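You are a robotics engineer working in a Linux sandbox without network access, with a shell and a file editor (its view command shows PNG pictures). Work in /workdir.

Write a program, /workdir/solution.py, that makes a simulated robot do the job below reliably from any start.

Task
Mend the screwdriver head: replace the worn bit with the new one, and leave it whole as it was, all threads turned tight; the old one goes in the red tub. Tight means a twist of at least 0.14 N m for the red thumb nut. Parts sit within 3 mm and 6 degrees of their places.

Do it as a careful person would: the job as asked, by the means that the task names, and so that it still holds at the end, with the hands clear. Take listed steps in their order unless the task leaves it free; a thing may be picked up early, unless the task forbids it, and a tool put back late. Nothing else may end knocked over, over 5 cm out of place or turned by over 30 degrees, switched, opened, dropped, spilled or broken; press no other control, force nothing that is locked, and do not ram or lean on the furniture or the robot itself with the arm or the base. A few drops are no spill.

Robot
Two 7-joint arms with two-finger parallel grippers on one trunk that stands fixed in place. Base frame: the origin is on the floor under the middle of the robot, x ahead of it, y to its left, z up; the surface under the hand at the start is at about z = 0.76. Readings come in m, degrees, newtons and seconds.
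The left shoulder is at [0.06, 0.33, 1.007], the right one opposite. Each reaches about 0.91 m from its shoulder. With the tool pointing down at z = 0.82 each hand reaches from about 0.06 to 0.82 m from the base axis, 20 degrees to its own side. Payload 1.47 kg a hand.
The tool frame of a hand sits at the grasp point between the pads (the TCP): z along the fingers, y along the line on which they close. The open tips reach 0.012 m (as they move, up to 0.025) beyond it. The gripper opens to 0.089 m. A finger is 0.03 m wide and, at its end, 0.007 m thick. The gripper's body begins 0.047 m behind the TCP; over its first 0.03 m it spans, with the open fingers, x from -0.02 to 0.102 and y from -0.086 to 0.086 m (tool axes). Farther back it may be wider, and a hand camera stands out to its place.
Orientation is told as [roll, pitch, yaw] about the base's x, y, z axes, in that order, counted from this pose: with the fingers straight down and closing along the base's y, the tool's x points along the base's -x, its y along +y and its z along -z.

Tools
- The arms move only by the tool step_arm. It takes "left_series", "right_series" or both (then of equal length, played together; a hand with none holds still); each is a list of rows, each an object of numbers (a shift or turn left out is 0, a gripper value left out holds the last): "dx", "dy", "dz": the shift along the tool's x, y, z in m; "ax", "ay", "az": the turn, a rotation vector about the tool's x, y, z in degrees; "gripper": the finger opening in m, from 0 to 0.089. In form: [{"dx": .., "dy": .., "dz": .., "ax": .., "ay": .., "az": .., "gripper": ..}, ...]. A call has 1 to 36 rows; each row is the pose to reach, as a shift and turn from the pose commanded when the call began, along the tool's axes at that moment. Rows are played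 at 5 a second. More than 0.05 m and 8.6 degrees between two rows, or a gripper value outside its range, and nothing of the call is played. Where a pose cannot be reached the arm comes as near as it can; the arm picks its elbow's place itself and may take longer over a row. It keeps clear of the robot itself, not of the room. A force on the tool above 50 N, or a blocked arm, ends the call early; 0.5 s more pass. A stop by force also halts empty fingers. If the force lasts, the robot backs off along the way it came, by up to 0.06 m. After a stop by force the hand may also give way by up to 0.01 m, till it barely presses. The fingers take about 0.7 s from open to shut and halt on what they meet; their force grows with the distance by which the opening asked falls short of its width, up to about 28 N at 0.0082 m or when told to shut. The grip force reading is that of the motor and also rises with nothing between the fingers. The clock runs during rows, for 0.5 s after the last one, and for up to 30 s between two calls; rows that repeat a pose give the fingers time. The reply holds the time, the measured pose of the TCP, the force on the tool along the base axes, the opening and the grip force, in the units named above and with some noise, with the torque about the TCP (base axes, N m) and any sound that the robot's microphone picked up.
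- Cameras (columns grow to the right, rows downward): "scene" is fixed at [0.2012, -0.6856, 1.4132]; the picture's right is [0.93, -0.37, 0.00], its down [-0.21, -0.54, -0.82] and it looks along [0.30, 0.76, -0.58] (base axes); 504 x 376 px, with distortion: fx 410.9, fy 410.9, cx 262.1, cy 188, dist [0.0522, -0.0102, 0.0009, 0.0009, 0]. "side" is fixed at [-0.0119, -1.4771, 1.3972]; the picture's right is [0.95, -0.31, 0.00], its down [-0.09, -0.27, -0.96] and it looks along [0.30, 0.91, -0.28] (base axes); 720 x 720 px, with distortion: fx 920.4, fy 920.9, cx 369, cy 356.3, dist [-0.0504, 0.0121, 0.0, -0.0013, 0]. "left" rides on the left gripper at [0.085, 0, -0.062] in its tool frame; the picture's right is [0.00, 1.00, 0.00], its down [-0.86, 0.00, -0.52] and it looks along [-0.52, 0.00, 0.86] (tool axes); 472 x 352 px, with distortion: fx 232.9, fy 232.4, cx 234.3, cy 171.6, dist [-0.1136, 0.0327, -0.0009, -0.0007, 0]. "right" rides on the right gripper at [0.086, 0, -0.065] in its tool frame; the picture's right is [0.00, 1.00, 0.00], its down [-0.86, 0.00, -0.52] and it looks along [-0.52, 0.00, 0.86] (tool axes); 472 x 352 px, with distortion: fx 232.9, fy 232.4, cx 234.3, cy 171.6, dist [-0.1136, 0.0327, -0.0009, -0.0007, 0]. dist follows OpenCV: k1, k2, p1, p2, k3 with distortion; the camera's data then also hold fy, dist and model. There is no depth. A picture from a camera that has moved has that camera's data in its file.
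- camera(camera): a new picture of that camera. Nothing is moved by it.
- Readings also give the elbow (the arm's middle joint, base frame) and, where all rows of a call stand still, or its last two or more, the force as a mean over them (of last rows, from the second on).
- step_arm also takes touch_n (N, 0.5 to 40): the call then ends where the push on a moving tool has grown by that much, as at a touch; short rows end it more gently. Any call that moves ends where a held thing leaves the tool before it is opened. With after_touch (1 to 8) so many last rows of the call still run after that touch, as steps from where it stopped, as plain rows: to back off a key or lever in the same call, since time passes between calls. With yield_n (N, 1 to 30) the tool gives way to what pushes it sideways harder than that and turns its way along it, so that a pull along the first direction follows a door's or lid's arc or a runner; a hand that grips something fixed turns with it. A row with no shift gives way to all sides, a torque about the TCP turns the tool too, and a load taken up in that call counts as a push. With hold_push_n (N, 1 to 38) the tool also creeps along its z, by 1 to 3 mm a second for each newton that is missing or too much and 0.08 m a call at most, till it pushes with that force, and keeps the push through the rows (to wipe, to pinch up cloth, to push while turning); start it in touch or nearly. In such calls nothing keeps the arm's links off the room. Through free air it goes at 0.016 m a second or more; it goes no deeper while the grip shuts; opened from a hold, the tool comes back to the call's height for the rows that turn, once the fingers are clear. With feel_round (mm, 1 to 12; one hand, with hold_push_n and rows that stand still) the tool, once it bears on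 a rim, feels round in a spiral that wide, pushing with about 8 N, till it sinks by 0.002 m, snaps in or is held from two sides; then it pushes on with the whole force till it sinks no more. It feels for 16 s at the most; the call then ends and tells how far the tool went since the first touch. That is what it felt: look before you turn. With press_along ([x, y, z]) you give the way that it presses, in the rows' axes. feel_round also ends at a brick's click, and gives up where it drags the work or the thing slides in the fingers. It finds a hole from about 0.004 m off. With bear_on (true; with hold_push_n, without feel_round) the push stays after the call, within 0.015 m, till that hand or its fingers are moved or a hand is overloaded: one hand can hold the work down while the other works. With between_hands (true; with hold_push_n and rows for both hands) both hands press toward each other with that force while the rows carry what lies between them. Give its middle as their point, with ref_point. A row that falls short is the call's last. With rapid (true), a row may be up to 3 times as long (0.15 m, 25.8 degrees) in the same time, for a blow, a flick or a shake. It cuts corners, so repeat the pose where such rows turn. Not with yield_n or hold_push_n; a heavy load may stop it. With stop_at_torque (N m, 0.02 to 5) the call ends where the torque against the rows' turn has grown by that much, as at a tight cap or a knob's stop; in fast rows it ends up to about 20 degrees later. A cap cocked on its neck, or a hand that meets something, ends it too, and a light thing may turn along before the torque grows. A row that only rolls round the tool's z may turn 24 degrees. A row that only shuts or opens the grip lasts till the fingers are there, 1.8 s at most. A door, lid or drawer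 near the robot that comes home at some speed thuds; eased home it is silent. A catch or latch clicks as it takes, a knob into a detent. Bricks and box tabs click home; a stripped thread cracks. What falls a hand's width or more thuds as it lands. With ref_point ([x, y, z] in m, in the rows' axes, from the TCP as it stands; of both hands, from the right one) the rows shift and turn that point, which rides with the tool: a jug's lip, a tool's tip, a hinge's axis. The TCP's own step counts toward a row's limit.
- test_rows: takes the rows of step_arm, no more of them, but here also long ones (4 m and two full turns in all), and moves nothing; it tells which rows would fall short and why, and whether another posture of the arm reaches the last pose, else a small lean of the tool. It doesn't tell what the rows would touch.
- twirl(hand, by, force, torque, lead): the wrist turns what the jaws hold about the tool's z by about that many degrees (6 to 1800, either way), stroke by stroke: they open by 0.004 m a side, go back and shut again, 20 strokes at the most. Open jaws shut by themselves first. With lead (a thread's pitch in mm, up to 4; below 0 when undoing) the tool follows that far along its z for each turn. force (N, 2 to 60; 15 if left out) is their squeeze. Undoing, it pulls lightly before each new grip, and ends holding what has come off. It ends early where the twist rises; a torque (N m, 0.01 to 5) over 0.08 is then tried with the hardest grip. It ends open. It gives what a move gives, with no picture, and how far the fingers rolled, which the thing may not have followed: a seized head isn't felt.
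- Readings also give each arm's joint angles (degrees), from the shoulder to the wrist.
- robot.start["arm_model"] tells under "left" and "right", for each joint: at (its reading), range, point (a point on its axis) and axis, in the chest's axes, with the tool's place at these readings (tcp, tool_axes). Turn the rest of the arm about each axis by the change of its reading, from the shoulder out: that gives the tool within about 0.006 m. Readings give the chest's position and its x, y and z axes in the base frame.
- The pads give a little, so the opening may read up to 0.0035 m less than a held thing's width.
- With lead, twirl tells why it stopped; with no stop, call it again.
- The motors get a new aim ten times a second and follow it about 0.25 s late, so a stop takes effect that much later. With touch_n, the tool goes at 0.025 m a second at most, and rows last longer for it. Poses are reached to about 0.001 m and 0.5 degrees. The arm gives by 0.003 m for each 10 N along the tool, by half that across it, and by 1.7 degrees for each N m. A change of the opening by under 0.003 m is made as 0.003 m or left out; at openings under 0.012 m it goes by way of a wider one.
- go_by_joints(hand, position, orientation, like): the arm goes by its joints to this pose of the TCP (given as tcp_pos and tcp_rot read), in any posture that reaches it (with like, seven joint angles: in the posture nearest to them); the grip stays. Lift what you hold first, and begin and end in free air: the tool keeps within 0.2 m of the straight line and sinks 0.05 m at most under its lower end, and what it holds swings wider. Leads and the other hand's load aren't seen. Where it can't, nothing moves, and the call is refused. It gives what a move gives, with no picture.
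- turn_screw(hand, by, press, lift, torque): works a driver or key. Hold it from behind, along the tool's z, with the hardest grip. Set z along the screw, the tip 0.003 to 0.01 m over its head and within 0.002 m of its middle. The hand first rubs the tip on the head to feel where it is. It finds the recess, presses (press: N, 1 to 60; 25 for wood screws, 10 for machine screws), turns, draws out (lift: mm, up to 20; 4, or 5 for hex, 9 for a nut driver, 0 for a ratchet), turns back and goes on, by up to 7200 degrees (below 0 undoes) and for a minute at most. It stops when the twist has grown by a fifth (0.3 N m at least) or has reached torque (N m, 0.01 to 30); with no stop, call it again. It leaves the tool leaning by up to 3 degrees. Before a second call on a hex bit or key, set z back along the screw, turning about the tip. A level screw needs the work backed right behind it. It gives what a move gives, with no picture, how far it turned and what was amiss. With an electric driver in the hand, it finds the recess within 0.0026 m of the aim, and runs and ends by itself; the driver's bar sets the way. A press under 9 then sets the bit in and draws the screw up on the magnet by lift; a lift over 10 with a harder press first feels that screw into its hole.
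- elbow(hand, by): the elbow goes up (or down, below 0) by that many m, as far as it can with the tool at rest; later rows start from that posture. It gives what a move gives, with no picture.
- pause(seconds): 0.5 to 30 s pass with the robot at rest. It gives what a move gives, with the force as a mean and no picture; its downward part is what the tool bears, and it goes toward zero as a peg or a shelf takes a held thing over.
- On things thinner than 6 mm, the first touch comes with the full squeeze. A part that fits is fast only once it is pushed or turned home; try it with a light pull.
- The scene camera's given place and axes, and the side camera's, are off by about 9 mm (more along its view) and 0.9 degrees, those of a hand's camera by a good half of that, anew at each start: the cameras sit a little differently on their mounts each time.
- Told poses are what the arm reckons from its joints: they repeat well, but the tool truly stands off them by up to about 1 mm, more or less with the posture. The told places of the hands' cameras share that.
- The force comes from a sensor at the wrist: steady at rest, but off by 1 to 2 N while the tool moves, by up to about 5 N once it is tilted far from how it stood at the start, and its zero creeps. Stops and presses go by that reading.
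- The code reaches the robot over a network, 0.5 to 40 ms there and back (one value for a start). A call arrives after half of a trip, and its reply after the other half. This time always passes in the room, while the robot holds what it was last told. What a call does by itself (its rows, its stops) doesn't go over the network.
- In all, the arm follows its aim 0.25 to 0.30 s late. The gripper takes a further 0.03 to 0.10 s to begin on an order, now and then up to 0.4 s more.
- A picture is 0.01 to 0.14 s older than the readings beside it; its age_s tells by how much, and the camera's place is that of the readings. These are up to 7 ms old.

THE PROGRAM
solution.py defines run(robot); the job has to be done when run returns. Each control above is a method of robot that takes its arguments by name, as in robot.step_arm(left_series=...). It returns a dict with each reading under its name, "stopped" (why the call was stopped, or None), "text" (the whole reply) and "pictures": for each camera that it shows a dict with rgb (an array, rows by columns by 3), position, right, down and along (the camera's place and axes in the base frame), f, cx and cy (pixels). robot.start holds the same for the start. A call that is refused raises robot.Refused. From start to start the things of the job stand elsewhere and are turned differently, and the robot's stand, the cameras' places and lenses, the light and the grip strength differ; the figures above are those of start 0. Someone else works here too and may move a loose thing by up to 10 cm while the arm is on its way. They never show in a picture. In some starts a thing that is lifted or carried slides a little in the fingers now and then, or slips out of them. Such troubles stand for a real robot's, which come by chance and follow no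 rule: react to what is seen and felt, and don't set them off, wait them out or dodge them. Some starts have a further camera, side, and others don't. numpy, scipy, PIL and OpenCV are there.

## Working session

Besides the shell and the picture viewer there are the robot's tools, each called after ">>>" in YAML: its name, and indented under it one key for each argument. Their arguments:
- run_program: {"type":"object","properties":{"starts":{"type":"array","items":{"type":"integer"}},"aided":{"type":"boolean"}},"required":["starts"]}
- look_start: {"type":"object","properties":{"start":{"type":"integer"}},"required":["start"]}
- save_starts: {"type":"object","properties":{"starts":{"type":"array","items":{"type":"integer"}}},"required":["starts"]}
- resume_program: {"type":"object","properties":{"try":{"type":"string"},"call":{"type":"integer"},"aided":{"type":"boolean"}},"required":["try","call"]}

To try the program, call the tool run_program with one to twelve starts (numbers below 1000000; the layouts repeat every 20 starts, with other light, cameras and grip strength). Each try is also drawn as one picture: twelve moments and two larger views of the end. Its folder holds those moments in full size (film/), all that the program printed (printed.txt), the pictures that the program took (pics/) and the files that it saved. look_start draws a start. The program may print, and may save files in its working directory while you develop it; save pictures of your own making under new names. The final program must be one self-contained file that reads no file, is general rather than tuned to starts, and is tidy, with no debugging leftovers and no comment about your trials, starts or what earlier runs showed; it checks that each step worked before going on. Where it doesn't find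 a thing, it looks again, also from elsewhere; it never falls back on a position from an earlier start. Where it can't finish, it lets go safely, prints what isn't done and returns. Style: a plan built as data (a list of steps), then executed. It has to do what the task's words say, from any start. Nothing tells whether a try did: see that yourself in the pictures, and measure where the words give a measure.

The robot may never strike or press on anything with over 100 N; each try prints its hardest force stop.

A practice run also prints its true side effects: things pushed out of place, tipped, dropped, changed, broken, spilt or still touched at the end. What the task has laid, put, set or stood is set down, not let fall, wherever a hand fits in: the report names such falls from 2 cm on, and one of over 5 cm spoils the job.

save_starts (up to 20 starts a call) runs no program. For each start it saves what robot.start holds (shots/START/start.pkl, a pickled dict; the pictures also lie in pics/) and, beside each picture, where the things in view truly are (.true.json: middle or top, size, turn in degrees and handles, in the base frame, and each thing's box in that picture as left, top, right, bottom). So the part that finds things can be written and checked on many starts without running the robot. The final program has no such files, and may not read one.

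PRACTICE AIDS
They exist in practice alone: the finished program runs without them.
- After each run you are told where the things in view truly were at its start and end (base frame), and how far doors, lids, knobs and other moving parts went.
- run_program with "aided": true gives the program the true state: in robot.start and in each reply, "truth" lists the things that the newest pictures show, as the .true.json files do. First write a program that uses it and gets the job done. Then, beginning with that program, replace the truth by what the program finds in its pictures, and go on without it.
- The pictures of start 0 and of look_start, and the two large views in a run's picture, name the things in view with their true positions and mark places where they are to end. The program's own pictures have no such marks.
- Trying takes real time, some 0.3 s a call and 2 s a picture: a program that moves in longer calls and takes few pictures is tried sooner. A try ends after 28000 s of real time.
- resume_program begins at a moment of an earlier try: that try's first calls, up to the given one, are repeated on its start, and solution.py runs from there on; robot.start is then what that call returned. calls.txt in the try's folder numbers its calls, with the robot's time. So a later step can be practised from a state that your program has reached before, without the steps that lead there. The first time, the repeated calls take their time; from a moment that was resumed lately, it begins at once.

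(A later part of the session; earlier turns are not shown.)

```bash
cd /workdir; cat src/d_bench.py src/e_parts.py
```

```text
# ---------------------------------------------------------------- the bench

CELL = 0.003
GRID = np.stack(np.meshgrid(np.arange(0.15, 0.84, CELL), np.arange(-0.70, 0.48, CELL), [BENCH], indexing="ij"), -1)[:, :, 0]
TUB_RIM, TUB_FLOOR, PLATE_TOP = 0.794, 0.764, 0.766


def find_tub(pictures):
    """Middle and yaw of the red tub's rim."""
    found = []
    for picture in pictures:
        for blob in blobs(picture.red, 1200):
            middle, length, width, yaw = rectangle(picture.on_level(blob, TUB_RIM - 0.002))
            misfit = abs(length - 0.125) + abs(width - 0.092)
            if misfit < 0.025:
                found.append((misfit + 0.02 * apart(middle, picture.place), middle, yaw))
    return min(found, key=lambda f: f[0])[1:] if found else None


def find_plate(pictures):
    """Middle of the new bit's stand: a white square with a green bush on it."""
    found = []
    for picture in pictures:
        lightness = picture.rgb.min(-1)
        for level in (150, 180, 210):
            white = ndimage.binary_opening(picture.white & (lightness > level), disc(1))
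            for blob in blobs(white, 300):
                points = picture.on_level(blob, PLATE_TOP)
                middle, length, width, _ = rectangle(points)
                if 0.053 < width and length < 0.068:
                    turns = np.array([heading(a) for a in range(0, 360, 30)])
                    bush = picture.sample(picture.green, at(middle, 0.777) + 0.007 * turns).mean()
                    rim = picture.sample(white, at(middle, PLATE_TOP) + 0.025 * turns).mean()
                    if bush > 0.4 and rim > 0.7:
                        found.append((abs(length - 0.06) + abs(width - 0.06), middle))
    return min(found, key=lambda f: f[0])[1] if found else None


def map_bench(pictures):
    """Two masks over GRID: the bench top behind its front edge, and where that is bare."""
    seen = np.max([p.sample(p.mat, GRID) for p in pictures], axis=0) > 0.5
    seen = ndimage.binary_closing(ndimage.binary_opening(seen, disc(2)), disc(3))
    padded = np.pad(seen, ((100, 100), (0, 0))).astype(float)
    columns = np.arange(seen.shape[1])
    edges = [np.round(first + slope * (columns - columns.mean())).astype(int)
             for first in range(100) for slope in np.arange(-0.25, 0.25, 0.01)]
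    edge = max(edges, key=lambda e: sum(padded[e + 100 + k, columns].sum() - padded[e + 99 - k, columns].sum()
                                        for k in (0, 3, 6)))
    top = np.arange(seen.shape[0])[:, None] >= edge
    return top, seen & top


def patch(middle, yaw, length, width, top):
    """Upright columns (x, y, top) that fill a rectangle."""
    x, y = np.meshgrid(*(np.linspace(-side / 2, side / 2, int(side / 0.006) + 2) for side in (length, width)))
    return Stand(middle, yaw).point(x.ravel(), y.ravel(), top)


def tub_rim(middle, yaw):
    return np.vstack([patch(at(middle, 0) + side * 0.0595 * heading(yaw), yaw, 0.006, 0.092, TUB_RIM) for side in (-1, 1)]
                     + [patch(at(middle, 0) + side * 0.043 * heading(yaw + 90), yaw, 0.125, 0.006, TUB_RIM) for side in (-1, 1)])


def hand_clearance(columns, tcp, yaw, pitch, opening):
    """The least gap between the hand, taken as a set of balls, and the columns."""
    balls = [(x, side * (opening / 2 + out), z, radius) for side in (-1, 1) for x in (-0.008, 0.008)
             for out, z, radius in ((0.003, 0.019, 0.006), (0.005, 0.005, 0.007), (0.008, -0.01, 0.009), (0.014, -0.028, 0.012))]
    balls += [(0, y, -0.065, 0.022) for y in (-0.055, -0.028, 0, 0.028, 0.055)]
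    balls += [(x, y, -0.068, 0.023) for x in (0.04, 0.08) for y in (-0.015, 0.015)]
    balls += [(0, 0, -z, 0.055) for z in (0.12, 0.17, 0.22, 0.27)]
    balls = np.array(balls)
    middles = tcp + balls[:, :3] @ tool_axes(yaw, pitch).T
    gaps = middles[:, None] - columns[None]
    gaps[..., 2] = np.maximum(gaps[..., 2], 0)
    return float((np.linalg.norm(gaps, axis=-1).min(1) - balls[:, 3]).min())


# ---------------------------------------------------------------- the parts

@dataclass
class Sighting:
    """How a loose part rests: its middle, the way to its top end, and for the yoke its yaw."""
    middle: np.ndarray
    axis: np.ndarray
    yaw: float = 0.0
    fit: float = 0.0

    @property
    def lying(self):
        return abs(self.axis[2]) < 0.5


@dataclass
class Part:
    name: str
    kind: str
    looks: tuple      # the masks of a Picture that show it
    radius: float
    height: float
    seat: float       # height of its foot on the stand
    entry: float      # height at which its foot meets what it goes on or in
    grip: float       # height of the TCP over its foot when it is held
    width: float      # what the jaws read on it
    shoulder: tuple   # jaw opening with which the fingertips land on it, and how far over its foot
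    out: float = 0.0  # where it sits along the stand
    where: str = "stand"  # or "bush", "hand", "bench", "tub"
    seen: Sighting = None


def make_parts():
    nut = ("nut", ("red",), 0.0108, 0.012, 0.885, 0.899, 0.027, 0.0213, (0.008, 0.012))
    bit = ("bit", ("warm",), 0.0027, 0.068, 0.825, 0.839, 0.05, 0.004, (0.0, 0.068))
    parts = (Part("first nut", *nut, out=STUD_OUT),
             Part("second nut", *nut, out=-STUD_OUT),
             Part("yoke", "yoke", ("blue",), 0.052, 0.048, 0.873, 0.899, 0.04, 0.016, (0.03, 0.012)),
             Part("barrel", "barrel", ("warm",), 0.0128, 0.05, 0.823, 0.893, 0.042, 0.0248, (0.017, 0.05)),
             Part("spring", "spring", ("glint", "wiry"), 0.007, 0.019, 0.851, 0.893, 0.0275, 0.0135, (0.008, 0.019)),
             Part("collar", "collar", ("black",), 0.0094, 0.022, 0.829, 0.893, 0.0275, 0.0184, (0.008, 0.022)),
             Part("worn bit", *bit),
             Part("new bit", *bit, where="bush"))
    return {part.name: part for part in parts}


def hull(pixels):
    return cv2.convexHull(np.asarray(pixels, np.float32))


def hull_middle(polygon):
    moments = cv2.moments(polygon)
    return np.array([moments["m10"], moments["m01"]]) / max(moments["m00"], 1e-6)


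def outline(picture, part, middle, axis):
    """How a round part shows in a picture."""
    across = np.cross(axis, UP) if abs(axis[2]) < 0.5 else heading(0)
    turns = np.linspace(0, 2 * np.pi, 20, endpoint=False)[:, None]
    ring = middle + part.radius * (np.cos(turns) * across + np.sin(turns) * np.cross(axis, across))
    return hull(picture.project(np.vstack([ring + axis * part.height / 2, ring - axis * part.height / 2])))


def fit_round(part, views, level):
    """The resting pose that best explains a part's outlines; views are (picture, outline)."""
    def attempt(axis):
        z = level + (part.height / 2 if axis[2] else part.radius)
        middles = []
        for picture, shape in views:
            target = picture.on_level(hull_middle(shape), z)
            middles.append(2 * target - picture.on_level(hull_middle(outline(picture, part, target, axis)), z))
        middle, fits = np.mean(middles, axis=0), []
        for picture, shape in views:
            model = outline(picture, part, middle, axis)
            shared = max(cv2.intersectConvexConvex(model, shape)[0], 0.0)
            fits.append(shared / (cv2.contourArea(model) + cv2.contourArea(shape) - shared))
        return Sighting(middle, axis, fit=float(np.mean(fits)))

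    def best(sightings):
        return max(sightings, key=lambda sighting: sighting.fit)

    lying = best(attempt(heading(angle)) for angle in range(0, 180, 10))
    lying = best(attempt(heading(bearing(lying.axis) + angle)) for angle in np.arange(-6, 6.1, 1.5))
    upright = attempt(UP)
    fit_round.debug = (upright.fit, lying.fit)  #DBG
    return upright if upright.fit > lying.fit - 0.02 else lying


def spot_part(picture, part, level_at):
    """All that may be this part in a picture, as (sighting, outline, pixels)."""
    found = []
    corners = np.array([(-0.4, -0.4), (-0.4, 0.4), (0.4, -0.4), (0.4, 0.4)])
    for look in part.looks:
        mask = getattr(picture, look)
        if part.kind != "bit":
            mask = ndimage.binary_opening(ndimage.binary_fill_holes(mask), disc(1))
        for blob in blobs(mask, 12):
            rough = picture.on_level(blob.mean(0), BENCH + 0.012)
            level, area = level_at(rough), len(blob) / picture.scale(rough) ** 2
            if level is None or (look == "warm" and picture.red[tuple(blob.T[::-1].astype(int))].mean() > 0.6 and part.kind != "bit"):
                continue
            if part.kind == "yoke":
                if 1.5e-5 < area < 2.5e-4:
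                    found.append((Sighting(picture.on_level(blob.mean(0), level + 0.025), UP, fit=0.8), None, blob))
                continue
            shape = hull((blob[:, None] + corners).reshape(-1, 2))
            faces = (np.pi * part.radius ** 2, 2 * part.radius * part.height)
            if 0.4 * min(faces) < area < 2.5 * sum(faces) and len(blob) > 0.55 * cv2.contourArea(shape):
                sighting = fit_round(part, [(picture, shape)], level)
                if sighting.fit > (0.45 if part.kind == "bit" else 0.62):
                    found.append((sighting, shape, blob))
    return found


def fit_yoke(pictures, near, level):
    """The yoke, flat on its plate: two dark holes, and the blue cap to one side of them."""
    poses = []
    for picture in pictures:
        ground = cv2.morphologyEx(picture.b, cv2.MORPH_CLOSE, disc(7).astype(np.uint8))
        depth = np.where(ground > 105, 1 - picture.b / ground, 0)
        holes = []
        for blob in blobs(depth > 0.4, 4):
            point = picture.on_level(np.average(blob, axis=0, weights=depth[tuple(blob.T[::-1].astype(int))]), level + 0.012)
            if apart(point, near) < 0.08 and 0.5e-5 < len(blob) / picture.scale(point) ** 2 < 5e-5:
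                holes.append(point)
        for a, b in itertools.permutations(holes, 2):
            yoke = Stand((a + b) / 2, bearing(a - b))
            cap = picture.sample(picture.blue, yoke.point(0, np.linspace(-0.031, -0.026, 4), level + 0.029)).max()
            if abs(apart(a, b) - 2 * STUD_OUT) < 0.0016 and cap > 0.5:
                poses.append((yoke.middle, heading(yoke.yaw)))
    if not poses or np.ptp([np.r_[middle, 0.04 * way] for middle, way in poses], axis=0).max() > 0.003:
        return None
    middle, way = np.mean(poses, axis=0)
    return Sighting(at(middle, level + 0.024), UP, bearing(way), 1.0)


def bore_up(pictures, part, sighting):
    """Whether the standing collar shows its wide bore in place of the small hole."""
    turns = np.array([heading(angle) for angle in range(0, 360, 20)])
    top = sighting.middle + UP * part.height / 2
    inner, outer = (np.array([np.median(picture.sample(picture.r, top + radius * turns)) for picture in pictures])
                    for radius in (0.0048, 0.0078))
    bore_up.debug = inner / outer  #DBG
    return np.mean(inner / outer) < 0.62


def bit_in_tub(picture, middle, yaw):
    """Whether a thin dark thing lies on the tub's floor."""
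    ground = cv2.morphologyEx(picture.r, cv2.MORPH_CLOSE, disc(5).astype(np.uint8))
    for blob in blobs((picture.r < 0.8 * ground) & (ground > 90), 25):
        centre, length, width, _ = rectangle(picture.on_level(blob, TUB_FLOOR + 0.003))
        off = at(centre - middle, 0)
        if length > 0.035 and width < 0.015 and abs(off @ heading(yaw)) < 0.05 and abs(off @ heading(yaw + 90)) < 0.036:
            return True
    return False
```

```bash
cd /workdir; cat src/f_hand.py src/z_dbg.py
```

```text
# ---------------------------------------------------------------- the hand

SHOULDER = np.array([0.06, -0.33, 1.007])
CAMERA, SIGHT = np.array([0.086, 0.0, -0.065]), np.array([-0.519, 0.0, 0.855])
TRAVEL = 0.99
WRIST_RANGE = (14.0, 346.0)


def wrist(point, yaw):
    """The tool's yaw counted from the arm's own bearing; the wrist cannot pass through 0."""
    return (yaw - bearing(at(point, 0) - SHOULDER)) % 360.0


def yaw_at(point, wrist_angle):
    return wrist_angle + bearing(at(point, 0) - SHOULDER)


def wrist_allows(point, yaw, margin=0.0):
    return WRIST_RANGE[0] + margin <= wrist(point, yaw) <= WRIST_RANGE[1] - margin


def viewpoint(target, distance, yaw, pitch):
    """Where the TCP is when the camera looks at the target from that far."""
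    return target - tool_axes(yaw, pitch) @ (CAMERA + distance * SIGHT)


class Hand:
    """One arm: its newest readings, and the pose that it was last told to take."""

    def __init__(self, robot, side):
        self.robot, self.side = robot, side
        self.read(robot.start)
        self.sync()

    def read(self, reply):
        self.place, self.turn, self.force, self.torque, self.joints = (
            np.array(reply[f"{self.side}_{name}"], float)
            for name in ("tcp_pos", "tcp_rot", "contact_force", "torque", "joint angles"))
        self.width, self.text, self.stopped = reply[f"{self.side}_grip_width"], reply["text"], reply.get("stopped")
        self.reply = reply  #DBG

    def sync(self):
        self.aim, self.aim_turn = self.place.copy(), self.turn.copy()

    @property
    def yaw(self):
        return self.aim_turn[2]

    def play(self, poses, opening=None, **options):
        """Go through poses (place, [roll, pitch, yaw]); tell whether the call was stopped."""
        for first in range(0, len(poses), 36):
            chunk, axes = poses[first:first + 36], tool_axes(*self.aim_turn[::-1])
            rows = []
            for place, turn in chunk:
                spin = Rotation.from_matrix(axes.T @ tool_axes(*turn[::-1])).as_rotvec(degrees=True)
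                row = dict(zip(("dx", "dy", "dz", "ax", "ay", "az"), map(float, np.r_[axes.T @ (place - self.aim), spin])))
                rows.append(row if opening is None else {**row, "gripper": float(opening)})
            self.read(self.robot.step_arm(**{f"{self.side}_series": rows}, **options))
            if "hold_push_n" in options:
                self.sync()
            elif self.stopped:
                self.aim, self.aim_turn = self.nearest([(self.aim, self.aim_turn)] + chunk)
            else:
                self.aim, self.aim_turn = (v.copy() for v in chunk[-1])
            if self.stopped:
                return True
        return False

    def nearest(self, poses):
        """The pose on a path that is nearest to where the tool stands."""
        path = np.array([np.r_[pose] for pose in poses])
        fine = np.concatenate([np.linspace(a, b, 20) for a, b in zip(path, path[1:])])
        off = np.linalg.norm(fine[:, :3] - self.place, axis=1) + 0.002 * np.linalg.norm(wrap(fine[:, 3:] - self.turn), axis=1)
        return np.split(fine[off.argmin()].copy(), 2)

    def move(self, place, yaw=None, pitch=None, opening=None, step=0.04, rest=0, **options):
        """A straight move; the yaw goes the way that the wrist allows."""
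        place, start = np.array(place, float), self.aim_turn.copy()
        end = np.array([0.0, start[1] if pitch is None else pitch, start[2]])
        if pitch is None and abs(start[1]) < 2:
            end[1] = 0.0
        if yaw is not None:
            end[2] += yaw_at(place, wrist(place, yaw)) - yaw_at(self.aim, wrist(self.aim, start[2]))
        count = int(np.ceil(max(1, np.linalg.norm(place - self.aim) / step, np.linalg.norm(end - start) / 8)))
        poses = [(self.aim + (place - self.aim) * k / count, start + (end - start) * k / count) for k in range(1, count + 1)]
        return self.play(poses + poses[-1:] * rest, opening, **options)

    def to_height(self, z, **options):
        return self.move(at(self.aim, z), **options)

    def spin(self, by, rise=0.0, rate=23.0, **options):
        """Roll the tool about its own axis, counter-clockwise as seen from above."""
        count = int(np.ceil(abs(by) / rate))
        axes, poses = tool_axes(*self.aim_turn[::-1]), []
        for k in range(1, count + 1):
            turned = axes @ Rotation.from_euler("z", -by * k / count, degrees=True).as_matrix()
            turn = Rotation.from_matrix(turned @ tool_axes(0)).as_euler("xyz", degrees=True)
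            expected = self.yaw + by * k / count
            turn[2] = expected + wrap(turn[2] - expected)
            poses.append((self.aim - axes[:, 2] * rise * k / count, turn))
        return self.play(poses, **options)

    def spin_to(self, yaw, **options):
        by = wrist(self.aim, yaw) - wrist(self.aim, self.yaw)
        return abs(by) > 0.1 and self.spin(by, **options)

    def set_jaws(self, opening):
        self.play([(self.aim, self.aim_turn)] * 2, opening)
        return self.width

    def free_move(self, place, *arguments, **options):
        """A move through free air, which has to arrive."""
        if self.move(place, *arguments, **options):
            raise Trouble(f"a move was stopped: {self.stopped}")
        if np.linalg.norm(self.place - self.aim) > 0.012:
            self.sync()
            raise Trouble("the arm fell short of its aim")

    def travel(self, place, yaw, pitch=0.0, opening=None, rest=0):
        """Up to the travel height, across, and down to the place."""
        level = max(TRAVEL, place[2])
        if self.aim[2] < TRAVEL - 0.005:
            self.free_move(at(self.aim, TRAVEL))
        turn = wrist(place, yaw) - wrist(self.aim, self.yaw)
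        if abs(turn) > 45 and abs(self.aim_turn[1]) < 2 and self.spin(turn):
            raise Trouble(f"a move was stopped: {self.stopped}")
        self.free_move(at(place, level), yaw, pitch, opening, rest=rest if place[2] >= level else 0)
        if place[2] < level:
            self.free_move(place, rest=rest)

    def line_up(self, place, yaw, pitch=0.0, heights=(0.012, 0.005, 0.0)):
        """Come down to a place in steps, each from the measured pose, so that no offset is left."""
        for height in heights:
            self.sync()
            self.free_move(place + height * UP, yaw, pitch)

    def sink(self, z, force=3.0, step=0.004):
        """Go down to z or to a touch; tell whether there was one."""
        return self.to_height(z, step=step, touch_n=force)

    def ease(self):
        """Give way to the sideways pull of a fixed thing in the fingers."""
        self.move(at(self.place, self.aim[2]))


# ---- development helpers
import json as _json
_log = open("log.txt", "w"); _n = [0]; _truth = [[]]
np.set_printoptions(precision=4, suppress=True, linewidth=200)
def log(*a):
    print(*[round(x, 4) if isinstance(x, float) else x for x in a], file=_log, flush=True)
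def _extra(t):
    return [l.replace("; the commanded pose now lies on the row's line, as far along as the tool got",'').replace('the force on the tool changed by as much as was asked','TOUCH')[:200] for l in t.split('\n') if not l.startswith(('left_','right_','chest','time_s','right joints allow','left joints allow'))]
def show(job, tag):
    h = job.hand
    log(" ", tag, "t%.0f" % h.reply["time_s"], h.place.tolist(), h.turn.tolist(), "e", ((h.place - h.aim) * 1000).round(1).tolist(), "F", h.force.tolist(), "Tz", h.torque[2], "w", h.width, *_extra(h.text))
def dbg_snap(job, tag, reply):
    pic = reply["pictures"]["right"]; _n[0] += 1
    name = "p%03d_%s" % (_n[0], tag.replace(" ", ""))
    cv2.imwrite(name + ".png", np.asarray(pic["rgb"])[:, :, ::-1])
    d = {k: (v.tolist() if hasattr(v, "tolist") else v) for k, v in pic.items() if k != "rgb"}
    d["read"] = {k: v for k, v in job.hand.reply.items() if k not in ("pictures", "text", "arm_model", "truth")}
    d["read"]["truth"] = _truth[0] = reply.get("truth") or []
    d["mount"] = job.mount.tolist()
    d["stand"] = None if job.stand is None else [*map(float, job.stand.middle), job.stand.yaw]
    _json.dump(d, open(name + ".json", "w"))
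    log("  pic", name)
def dbg_true(job, name, guess):
    key = name.split()[-1] if name != "green bit stand" else name
    for attempt in range(2):
        c = [t for t in _truth[0] if key in t["name"] and "centre" in t and t["centre"][2] < 0.8]
        if c: break
        job.look_down(guess[0], guess[1])
    t = min(c, key=lambda t: apart(t["centre"], guess)); log("  true", t)
    p = np.array(t["centre"])
    if name == "yoke": p = p + 0.0087 * heading(t["yaw"] + 90)
    return p[:2] if name == "green bit stand" else p, t["yaw"]
```

```bash
cd /workdir; cat dev/h_job_v1.py
```

```text
# ---------------------------------------------------------------- the job

@dataclass
class Part:
    name: str
    radius: float
    height: float
    seat: float      # height of its foot on the stand
    grip: float      # height of the TCP over its foot
    width: float     # what the jaws read on it
    out: float = 0.0  # where it sits along the stand
    place: np.ndarray = None  # where it stands on the bench
    yaw: float = 0.0
    fitted: bool = True


YOKE_GRIP = 0.023


class Job:
    def __init__(self, robot):
        self.robot, self.hand, self.mount = robot, Hand(robot, "right"), np.zeros(6)
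        self.stand = self.tub = self.plate = None
        self.parts = {part.name: part for part in (
            Part("first nut", 0.0107, 0.012, 0.885, 0.027, 0.0205, STUD_OUT),
            Part("second nut", 0.0107, 0.012, 0.885, 0.027, 0.0205, -STUD_OUT),
            Part("yoke", 0.052, 0.048, 0.873, 0.0265, 0.0258),
            Part("barrel", 0.013, 0.05, 0.823, 0.0485, 0.0247),
            Part("spring", 0.007, 0.019, 0.851, 0.0285, 0.0133),
            Part("collar", 0.0095, 0.022, 0.829, 0.029, 0.0179),
            Part("worn bit", 0.003, 0.068, 0.825, 0.05, 0.0042),
            Part("new bit", 0.003, 0.068, 0.825, 0.05, 0.0042, fitted=False))}

    def look(self, tag=""):
        reply = self.robot.camera(camera="right")
        dbg_snap(self, tag, reply)  #DBG
        return Picture(reply["pictures"]["right"], self.mount)

    def look_down(self, x, y):
        self.hand.travel(viewpoint(np.array([x, y, BENCH]), 0.44, 270, 31), 270, 31, 0.089, rest=1)
        return self.look("survey")

    def survey(self):
        Hand(self.robot, "left").move([0.22, 0.5, 1.18])
        pictures = [self.look_down(0.47, y) for y in (0.17, -0.03, -0.23, -0.45)]
        stand = find_stand(pictures)
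        views, target = [], at(stand.middle, 0.86)
        for angle, aside in ((315, -0.05), (315, 0.05), (225, 0), (135, -0.05), (135, 0.05), (45, 0)):
            yaw = yaw_at(target, angle)
            self.hand.travel(viewpoint(target + aside * heading(yaw + 90) + 0.01 * heading(yaw), 0.225, yaw, 0), yaw, rest=2)
            views.append(self.look("cal"))
        self.stand, self.mount = calibrate(views, stand)
        for picture in pictures:
            picture.remount(self.mount)
        self.tub, self.plate = find_tub(pictures), find_plate(pictures)
        self.top, self.bare = map_bench(pictures)
        known = [(self.stand.middle, 0.105), (self.tub[0], 0.09), (self.plate, 0.055)]
        clutter = self.top & ~self.bare
        for middle, reach in known:
            clutter &= np.linalg.norm(GRID[..., :2] - middle, axis=-1) > reach
        depth = ndimage.distance_transform_edt(clutter) * CELL
        columns = np.dstack([GRID[..., :2], BENCH + np.minimum(0.03 + 2 * depth, 0.27)])
        self.clutter = columns[::3, ::3][clutter[::3, ::3]]
        log("stand", self.stand.middle, self.stand.yaw, "mount", self.mount, "tub", self.tub, "plate", self.plate)  #DBG

    def obstacles(self, but=None):
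        stand = self.stand
        columns = [self.clutter, tub_rim(*self.tub), patch(self.plate, 0, 0.02, 0.02, 0.778),
                   patch(stand.middle, stand.yaw, 0.15, 0.11, 0.779), patch(stand.middle, stand.yaw, 0.1, 0.026, 0.823)]
        columns += [patch(stand.point(x, 0, 0), stand.yaw, 0.008, 0.008, 0.899) for x in (-STUD_OUT, STUD_OUT)]
        for part in self.parts.values():
            if part is but:
                continue
            middle, yaw, foot = part.place, part.yaw, BENCH
            if part.fitted:
                middle, yaw, foot = stand.point(part.out, 0, 0), stand.yaw, part.seat
            elif part.name == "new bit":
                middle, foot = self.plate, PLATE_TOP
            if middle is None:
                continue
            if part.name == "yoke":
                columns += [patch(middle, yaw, 0.1, 0.026, foot + 0.012), patch(middle, yaw, 0.015, 0.062, foot + part.height)]
            else:
                columns.append(patch(middle, yaw, 2 * part.radius, 2 * part.radius, foot + part.height))
        return np.vstack(columns)

    def best_yaw(self, part, tcp, opening, yaws, pitch=0.0, also=(0,), margin=0.0):
        """The yaw that leaves the hand most room, with the least turning; `also` lists further turns needed there."""
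        columns = self.obstacles(part)
        options = []
        for yaw in yaws:
            place = tcp(yaw) if callable(tcp) else tcp
            if all(wrist_allows(place, yaw + more, margin) for more in also):
                near = columns[np.linalg.norm(columns[:, :2] - place[:2], axis=1) < 0.3]
                room = min(hand_clearance(near, place, yaw + more, pitch, opening) for more in also)
                options.append((min(room, 0.03) - 2e-5 * abs(wrist(place, yaw) - wrist(self.hand.aim, self.hand.yaw)), room, yaw))
        _, room, yaw = max(options)
        log("best yaw", yaw, "room", room)  #DBG
        return yaw

    def free_spot(self, part):
        room = ndimage.distance_transform_edt(self.bare) * CELL
        reach = np.linalg.norm(GRID[..., :2] - self.stand.middle, axis=-1)
        extra = part.radius - 0.01
        slack = np.minimum(room - 0.07 - extra / 2, reach - 0.16 - extra)
        slack = np.minimum(slack, np.linalg.norm(GRID[..., :2] - self.plate, axis=-1) - 0.12 - extra)
        for other in self.parts.values():
            if other.place is not None and other is not part:
                slack = np.minimum(slack, np.linalg.norm(GRID[..., :2] - other.place[:2], axis=-1) - 0.055 - part.radius - other.radius)
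        arm = np.linalg.norm(GRID[..., :2] - SHOULDER[:2], axis=-1)
        cost = reach - 20 * np.minimum(slack, 0) + 20 * np.maximum(0.25 - arm, 0) + 20 * np.maximum(arm - 0.68, 0)
        return GRID.reshape(-1, 3)[cost.argmin()].copy()

    def hold(self, part):
        width = self.hand.set_jaws(0)
        show(self, "grip " + part.name)  #DBG
        if abs(width - part.width) > 0.003:
            raise Trouble(f"the {part.name} is not in the fingers")

    def stand_yaw(self, offset=0):
        options = [self.stand.yaw + offset + turn for turn in (0, 180)]
        return min(options, key=lambda yaw: abs(wrist(self.stand.middle, yaw) - 180))

    def park(self, part, shift=0.0):
        hand = self.hand
        hand.free_move(at(hand.aim, TRAVEL))
        self.look("held_" + part.name)
        part.fitted = False
        spot = self.free_spot(part)
        tcp = lambda yaw: at(spot, BENCH + part.grip) + shift * heading(yaw)
        yaw = self.best_yaw(part, tcp, part.width + 0.012, range(0, 360, 15))
        hand.travel(tcp(yaw) + 0.05 * UP, yaw)
        self.look("held2_" + part.name)
        hand.free_move(tcp(yaw) + 0.012 * UP)
        hand.sink(tcp(yaw)[2] - 0.006, 2.5, 0.002)
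        show(self, "down " + part.name)  #DBG
        part.place, part.yaw = hand.place - shift * heading(yaw), yaw + wrap(self.stand.yaw - self.stand_yaw())
        hand.set_jaws(part.width + 0.012)
        hand.free_move(at(hand.aim, BENCH + part.height + 0.06), rest=1)
        self.look("put_" + part.name)

    def unscrew(self, name):
        hand, part = self.hand, self.parts[name]
        tcp = self.stand.point(part.out, 0, part.seat + part.grip)
        yaw = yaw_at(tcp, 20)
        hand.travel(tcp + 0.04 * UP, yaw, opening=0.03)
        hand.line_up(tcp + 0.017 * UP, yaw, heights=(0.008, 0))
        show(self, "over nut")  #DBG
        hand.sink(tcp[2], 5)
        show(self, "at nut")  #DBG
        for stroke in range(12):
            self.hold(part)
            if stroke == 0:
                for _ in range(8):
                    hand.spin(3); show(self, "break")  #DBG
            hand.spin_to(yaw_at(tcp, 340), rise=0.00089)
            show(self, "turned")  #DBG
            if stroke >= 5:
                before, z = hand.force[2], hand.aim[2]
                hand.to_height(z + 0.003, rest=1)
                show(self, "pull")  #DBG
                if hand.force[2] > self.zero[2] - 2.5:
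                    break
                hand.to_height(z)
            hand.set_jaws(0.03)
            hand.spin_to(yaw)
        hand.to_height(hand.aim[2] + 0.015, step=0.005)
        self.park(part)

    def lift_off(self, name):
        hand, part = self.hand, self.parts[name]
        yaw = self.stand_yaw()
        shift = YOKE_GRIP if name == "yoke" else 0.0
        tcp = self.stand.point(0, 0, part.seat + part.grip) + shift * heading(yaw)
        hand.travel(at(tcp, 0.955), yaw, opening=part.width + 0.012, rest=1)
        self.look("over_" + name)
        hand.line_up(at(tcp, part.seat + part.height + 0.03 if name != "yoke" else 0.915), yaw, heights=(0.008, 0))
        hand.sink(tcp[2], 5)
        show(self, "at " + name)  #DBG
        self.hold(part)
        hand.ease()
        show(self, "eased")  #DBG
        self.look("seated_" + name)
        if name == "collar":
            for _ in range(6):
                hand.to_height(hand.aim[2] + 0.003, step=0.002)
                show(self, "pull")  #DBG
        hand.to_height(0.95, step=0.006)
        show(self, "lifted")  #DBG
        self.park(part, shift)

    def scrap(self, name):
        hand, part = self.hand, self.parts[name]
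        spot = self.stand.point(0, 0, 0.868)
        tcp = lambda yaw: spot - 0.018 * tool_axes(yaw, -27)[:, 2]
        yaw = self.best_yaw(part, tcp, 0.016, [self.stand.yaw + a + b for a in (90, 270) for b in range(-30, 31, 10)], -27, margin=15)
        hand.travel(tcp(yaw) + 0.07 * UP, yaw, -27, 0.016)
        self.look("over_bit")
        hand.line_up(tcp(yaw) + 0.04 * UP, yaw, -27, heights=(0.01, 0))
        hand.sink(tcp(yaw)[2], 5)
        self.hold(part)
        hand.ease()
        hand.to_height(hand.aim[2] + 0.03, step=0.005)
        show(self, "lifted")  #DBG
        part.fitted = False
        hand.free_move(at(hand.aim, TRAVEL))
        self.look("held_worn")
        yaw = yaw_at(self.tub[0], 230)
        hand.travel(viewpoint(at(self.tub[0], TUB_RIM), 0.3, yaw, 37) - 0.03 * heading(yaw), yaw, 37, rest=1)
        self.tub = find_tub([self.look("tub")]) or self.tub
        tcp = lambda yaw: at(self.tub[0], 0.797) + 0.02 * heading(yaw)
        yaw = self.best_yaw(part, tcp, 0.016, range(0, 360, 10), 37, margin=30)
        hand.travel(tcp(yaw) + 0.08 * UP, yaw, 37, rest=1)
        self.look("tub2")
        hand.free_move(tcp(yaw) + 0.02 * UP)
        hand.sink(0.794, 3, 0.002)
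        show(self, "in tub")  #DBG
        hand.set_jaws(0.02)
        hand.free_move(at(hand.aim, 0.9), rest=1)
        self.look("tub3")

    def locate(self, part, yaw):
        hand = self.hand
        for _ in range(3):
            guess = self.plate if part.name == "new bit" else part.place
            hand.travel(at(guess, BENCH + part.height + 0.07), yaw, opening=0.06, rest=2)
            picture = self.look("find_" + part.name)
            if part.name == "new bit":
                found = find_plate([picture])
                self.plate = found if found is not None else dbg_true(self, "green bit stand", guess)[0]
                found = self.plate
            else:
                found, part.yaw = dbg_true(self, part.name, guess)
                part.place = found
            if apart(found, guess) < 0.01:
                return found
            log("MOVED", part.name, apart(found, guess))

    def fetch(self, part):
        hand = self.hand
        foot = PLATE_TOP if part.name == "new bit" else BENCH
        opening = part.width + 0.014
        guess = at(self.plate if part.name == "new bit" else part.place, foot + part.grip)
        yaws = [part.yaw + a for a in (90, 270)] if part.name == "yoke" else range(0, 360, 15)
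        also = (0,) if part.name == "yoke" else (0, 90)
        yaw = self.best_yaw(part, guess, opening, yaws, also=also)
        tcp = at(self.locate(part, yaw), foot + part.grip)
        if part.name == "yoke":
            yaw = self.best_yaw(part, tcp, opening, [part.yaw + a for a in (90, 270)])
            hand.spin_to(yaw)
            hand.move(at(tcp, 0.85), opening=0.028)
            hand.line_up(at(tcp, 0.835), yaw, heights=(0.008, 0))
            hand.sink(0.801, 4)
            hand.set_jaws(0); show(self, "nose")
            middle = hand.place.copy()
            hand.set_jaws(0.028)
            hand.to_height(0.85)
            yaw = part.yaw + wrap(self.stand_yaw() - self.stand.yaw)
            along = (middle - tcp) @ heading(yaw)
            tcp = tcp + (along + YOKE_GRIP) * heading(yaw)
            hand.move(at(tcp, 0.85), yaw, opening=opening)
            hand.line_up(at(tcp, 0.803), yaw)
            hand.sink(tcp[2], 4)
            self.hold(part)
            self.offset = np.array([(middle - hand.place) @ heading(yaw), 0, 0])
        else:
            yaw = self.best_yaw(part, tcp, opening, yaws, also=also)
            hand.move(hand.aim, yaw, opening=opening)
            hand.line_up(at(tcp, foot + part.height + 0.028), yaw, heights=(0.008, 0))
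            hand.sink(tcp[2], 4)
            self.hold(part)
            middle = hand.place.copy()
            self.offset = np.zeros(3)
            if part.name.endswith(("nut", "bit")):
                hand.set_jaws(opening)
                hand.spin(90)
                self.hold(part)
                self.offset[0] = (middle - hand.place) @ heading(hand.yaw)
        log("offset", self.offset * 1000)
        self.look("gripped_" + part.name)
        hand.to_height(hand.aim[2] + 0.02, step=0.005)
        part.place = None

    def over_seat(self, part, z, yaw):
        hand = self.hand
        tcp = self.stand.point(part.out, 0, z) - self.offset[0] * heading(yaw)
        hand.travel(at(tcp, max(z + 0.025, 0.96)), yaw, rest=1)
        self.look("carry_" + part.name)
        hand.line_up(tcp, yaw)
        show(self, "over seat " + part.name + " off %s" % ((hand.place - tcp) * 1000).round(1))  #DBG

    def fit(self, name):
        hand, part = self.hand, self.parts[name]
        self.fetch(part)
        yaw, home = self.stand_yaw(), part.seat + part.grip
        entry = {"new bit": 0.839, "yoke": 0.899}.get(name, 0.893)
        self.over_seat(part, entry + part.grip + 0.003, yaw)
        hand.sink(home - 0.003, 3, 0.003)
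        show(self, "sunk %.1f" % ((hand.place[2] - home) * 1000))  #DBG
        if hand.place[2] > home + 0.004:
            hand.play([(hand.aim, hand.aim_turn)] * 5, hold_push_n=6, feel_round=3)
            show(self, "felt %.1f" % ((hand.place[2] - home) * 1000))  #DBG
        if name == "collar":
            for _ in range(8):
                hand.to_height(hand.aim[2] - 0.002, step=0.002)
                show(self, "push")  #DBG
                if "heard" in hand.text:
                    break
            hand.to_height(hand.place[2])
        self.look("fitted_" + name)
        hand.set_jaws(part.width + 0.012)
        part.fitted = True
        hand.to_height(0.955, step=0.01, rest=1)
        self.look("left_" + name)

    def screw_on(self, name):
        hand, part = self.hand, self.parts[name]
        self.fetch(part)
        stud = self.stand.point(part.out, 0, 0)
        yaw = yaw_at(stud, 340)
        self.over_seat(part, 0.899 + part.grip + 0.003, yaw)
        hand.sink(0.912, 3, 0.002)
        show(self, "on stud")  #DBG
        if hand.place[2] > 0.923:
            hand.play([(hand.aim, hand.aim_turn)] * 5, hold_push_n=5, feel_round=3)
            show(self, "felt")  #DBG
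        self.look("onstud")
        for stroke in range(12):
            stop = hand.spin_to(yaw_at(stud, 20), rise=-0.00089, rate=16, stop_at_torque=0.08)
            show(self, "turned")  #DBG
            if stroke == 0:
                z = hand.aim[2]
                hand.to_height(z + 0.004, rest=1); show(self, "pull"); hand.to_height(z)
            if stop:
                break
            hand.set_jaws(0.03)
            hand.to_height(max(hand.aim[2], 0.912))
            hand.spin_to(yaw)
            self.hold(part)
        hand.set_jaws(0.03); show(self, "open")
        hand.spin_to(yaw_at(stud, 200))
        self.hold(part)
        for _ in range(14):
            hand.spin(-3); show(self, "tight")
            if abs(hand.torque[2]) > 0.22:
                break
        hand.set_jaws(0.03)
        part.fitted = True
        hand.to_height(0.96, rest=1)
        self.look("left_" + name)


PLAN = [
    ("survey",),
    ("unscrew", "first nut"),
    ("unscrew", "second nut"),
    ("lift_off", "yoke"),
    ("lift_off", "barrel"),
    ("lift_off", "spring"),
    ("lift_off", "collar"),
    ("scrap", "worn bit"),
    ("fit", "new bit"),
    ("fit", "collar"),
    ("fit", "spring"),
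    ("fit", "barrel"),
    ("fit", "yoke"),
    ("screw_on", "second nut"),
    ("screw_on", "first nut"),
]


def run(robot):
    job = Job(robot)
    job.zero = job.hand.force
    try:
        for action, *arguments in PLAN:
            log("==", action, *arguments)  #DBG
            getattr(job, action)(*arguments)
        job.hand.to_height(1.05)
    except Exception as trouble:
        import traceback; log(traceback.format_exc())
        print("not done:", action, arguments, trouble)
        job.look("fail")
```

View /workdir/start0/pics/000_scene.png

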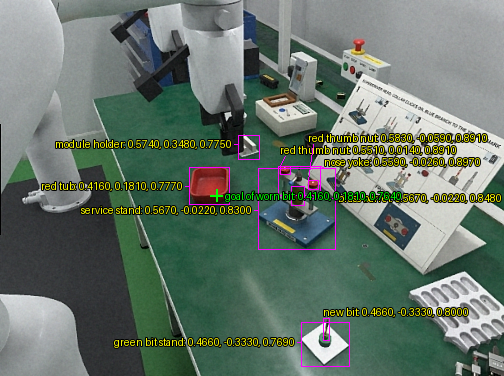

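```bash
cd /workdir; cat dev/lib.py dev/ld.py dev/t7.py dev/mont.py; ls runs; ls runs/012_start7 | head -100
```

```text
import sys,glob; sys.path.insert(0,'/workdir/dev')
from ld import *
_src=''.join(open(f).read() for f in sorted(glob.glob('/workdir/src/[a-y]_*.py')))
open('/workdir/dev/_all.py','w').write(_src)
from _all import *
np.set_printoptions(precision=2,suppress=True,linewidth=200)
import json,cv2,numpy as np
def load(f):
    f=f[:-4] if f.endswith('.png') else f[:-5] if f.endswith('.json') else f
    d=json.load(open(f+'.json')); d['rgb']=cv2.imread(f+'.png')[:,:,::-1].copy(); return d
def T(d,name): return [t for t in d['read']['truth'] if t['name']==name]
from lib import *
import time,os
parts=make_parts()
key={'nut':'first nut','yoke':'yoke','barrel':'barrel','spring':'spring','collar':'collar'}
from collections import defaultdict
for k,n in key.items():
  E=[]
  for f in sorted(glob.glob(f'runs/012_start*/p*find_*{k}.json')+glob.glob(f'runs/012_start*/p*put_*{k}.json')):
    d=load(f); p=Picture(d,np.array(d['mount'])); tcp=d['read']['right_tcp_pos']
    t=min([t for t in d['read']['truth'] if k in t['name']],key=lambda t:apart(t['centre'],tcp)); c=np.array(t['centre'])
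    if k=='yoke': c=c+0.0087*heading(t['yaw']+90)
    t0=time.time(); F=spot_part(p,parts[n],lambda q:BENCH)
    if k=='yoke':
        s=fit_yoke([p],c,BENCH); E.append('%s%d %s'%(os.path.basename(f)[5],len(F),s and (((s.middle-c)[:2]*1000).round(1),round(wrap(s.yaw-t['yaw']),1)))); continue
    N=[x for x in F if apart(x[0].middle,c)<0.01]
    if not N: E.append(f+' MISS'); continue
    s,sh,b=max(N,key=lambda x:x[0].fit); fit_round(parts[n],[(p,sh)],BENCH)
    R=tool_axes(d['read']['right_tcp_rot'][2]); e=(R.T@(s.middle-c))[:2]*1000
    if k=='collar': bore_up([p],parts[n],s)
    E.append('%s%d/%d %.1f,%.1f u%.2f l%.2f%s'%(os.path.basename(f)[5],len(N),len(F),*e,*fit_round.debug,' b%.2f'%bore_up.debug[0] if k=='collar' else ''))
  print(k,round(time.time()-t0,2),' | '.join(E))
for f in sorted(glob.glob('runs/012_start*/p*tub[23].json')):
    d=load(f); t=T(d,'red tub')[0]; print(f[-9:],bit_in_tub(Picture(d,np.array(d['mount'])),np.array(t['centre'][:2]),t['yaw']),end=' ')
import sys,cv2,numpy as np
# usage: mont.py out scale ncols rot files...
out,sc,nc,rot=sys.argv[1],float(sys.argv[2]),int(sys.argv[3]),int(sys.argv[4])
ims=[]
for f in sys.argv[5:]:
    crop=None
    if '@' in f: f,c=f.split('@'); crop=list(map(int,c.split(',')))
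    im=cv2.imread(f)
    if crop: im=im[crop[1]:crop[3],crop[0]:crop[2]]
    if rot: im=im[::-1,::-1]
    im=cv2.resize(im,None,fx=sc,fy=sc,interpolation=cv2.INTER_CUBIC)
    cv2.putText(im,f.split('/')[-1][:-4],(3,14),0,0.5,(0,255,255),1)
    ims.append(im)
h=max(i.shape[0] for i in ims);w=max(i.shape[1] for i in ims)
ims=[cv2.copyMakeBorder(i,0,h-i.shape[0],0,w-i.shape[1],0) for i in ims]
while len(ims)%nc: ims.append(ims[0]*0)
cv2.imwrite(out,np.vstack([np.hstack(ims[i:i+nc]) for i in range(0,len(ims),nc)]))
002_start2
003_start2
004_start2
005_start2
006_start2
007_start2
008_start2
009_start2
010_start2
011_start1
011_start12
011_start17
011_start18
011_start19
011_start6
012_start0
012_start3
012_start4
012_start5
012_start7
012_start8
013_start4
013_start7
calls.txt
film
film.png
log.txt
p001_survey.json
p001_survey.png
p002_survey.json
p002_survey.png
p003_survey.json
p003_survey.png
p004_survey.json
p004_survey.png
p005_cal.json
p005_cal.png
p006_cal.json
p006_cal.png
p007_cal.json
p007_cal.png
p008_cal.json
p008_cal.png
p009_cal.json
p009_cal.png
p010_cal.json
p010_cal.png
p011_held_firstnut.json
p011_held_firstnut.png
p012_held2_firstnut.json
p012_held2_firstnut.png
p013_put_firstnut.json
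p013_put_firstnut.png
p014_held_secondnut.json
p014_held_secondnut.png
p015_held2_secondnut.json
p015_held2_secondnut.png
p016_put_secondnut.json
p016_put_secondnut.png
p017_over_yoke.json
p017_over_yoke.png
p018_seated_yoke.json
p018_seated_yoke.png
p019_held_yoke.json
p019_held_yoke.png
p020_held2_yoke.json
p020_held2_yoke.png
p021_put_yoke.json
p021_put_yoke.png
p022_over_barrel.json
p022_over_barrel.png
p023_seated_barrel.json
p023_seated_barrel.png
p024_held_barrel.json
p024_held_barrel.png
p025_held2_barrel.json
p025_held2_barrel.png
p026_put_barrel.json
p026_put_barrel.png
p027_over_spring.json
p027_over_spring.png
p028_seated_spring.json
p028_seated_spring.png
p029_held_spring.json
p029_held_spring.png
p030_held2_spring.json
p030_held2_spring.png
p031_put_spring.json
p031_put_spring.png
p032_over_collar.json
p032_over_collar.png
p033_seated_collar.json
p033_seated_collar.png
p034_held_collar.json
p034_held_collar.png
p035_held2_collar.json
p035_held2_collar.png
p036_put_collar.json
p036_put_collar.png
p037_over_bit.json
p037_over_bit.png
p038_held_worn.json
p038_held_worn.png
p039_tub.json
p039_tub.png
p040_tub2.json
p040_tub2.png
p041_tub3.json
p041_tub3.png
p042_find_newbit.json
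p042_find_newbit.png
p043_gripped_newbit.json
p043_gripped_newbit.png
p044_carry_newbit.json
p044_carry_newbit.png
p045_fitted_newbit.json
p045_fitted_newbit.png
p046_left_newbit.json
p046_left_newbit.png
p047_find_collar.json
p047_find_collar.png
p048_gripped_collar.json
p048_gripped_collar.png
```

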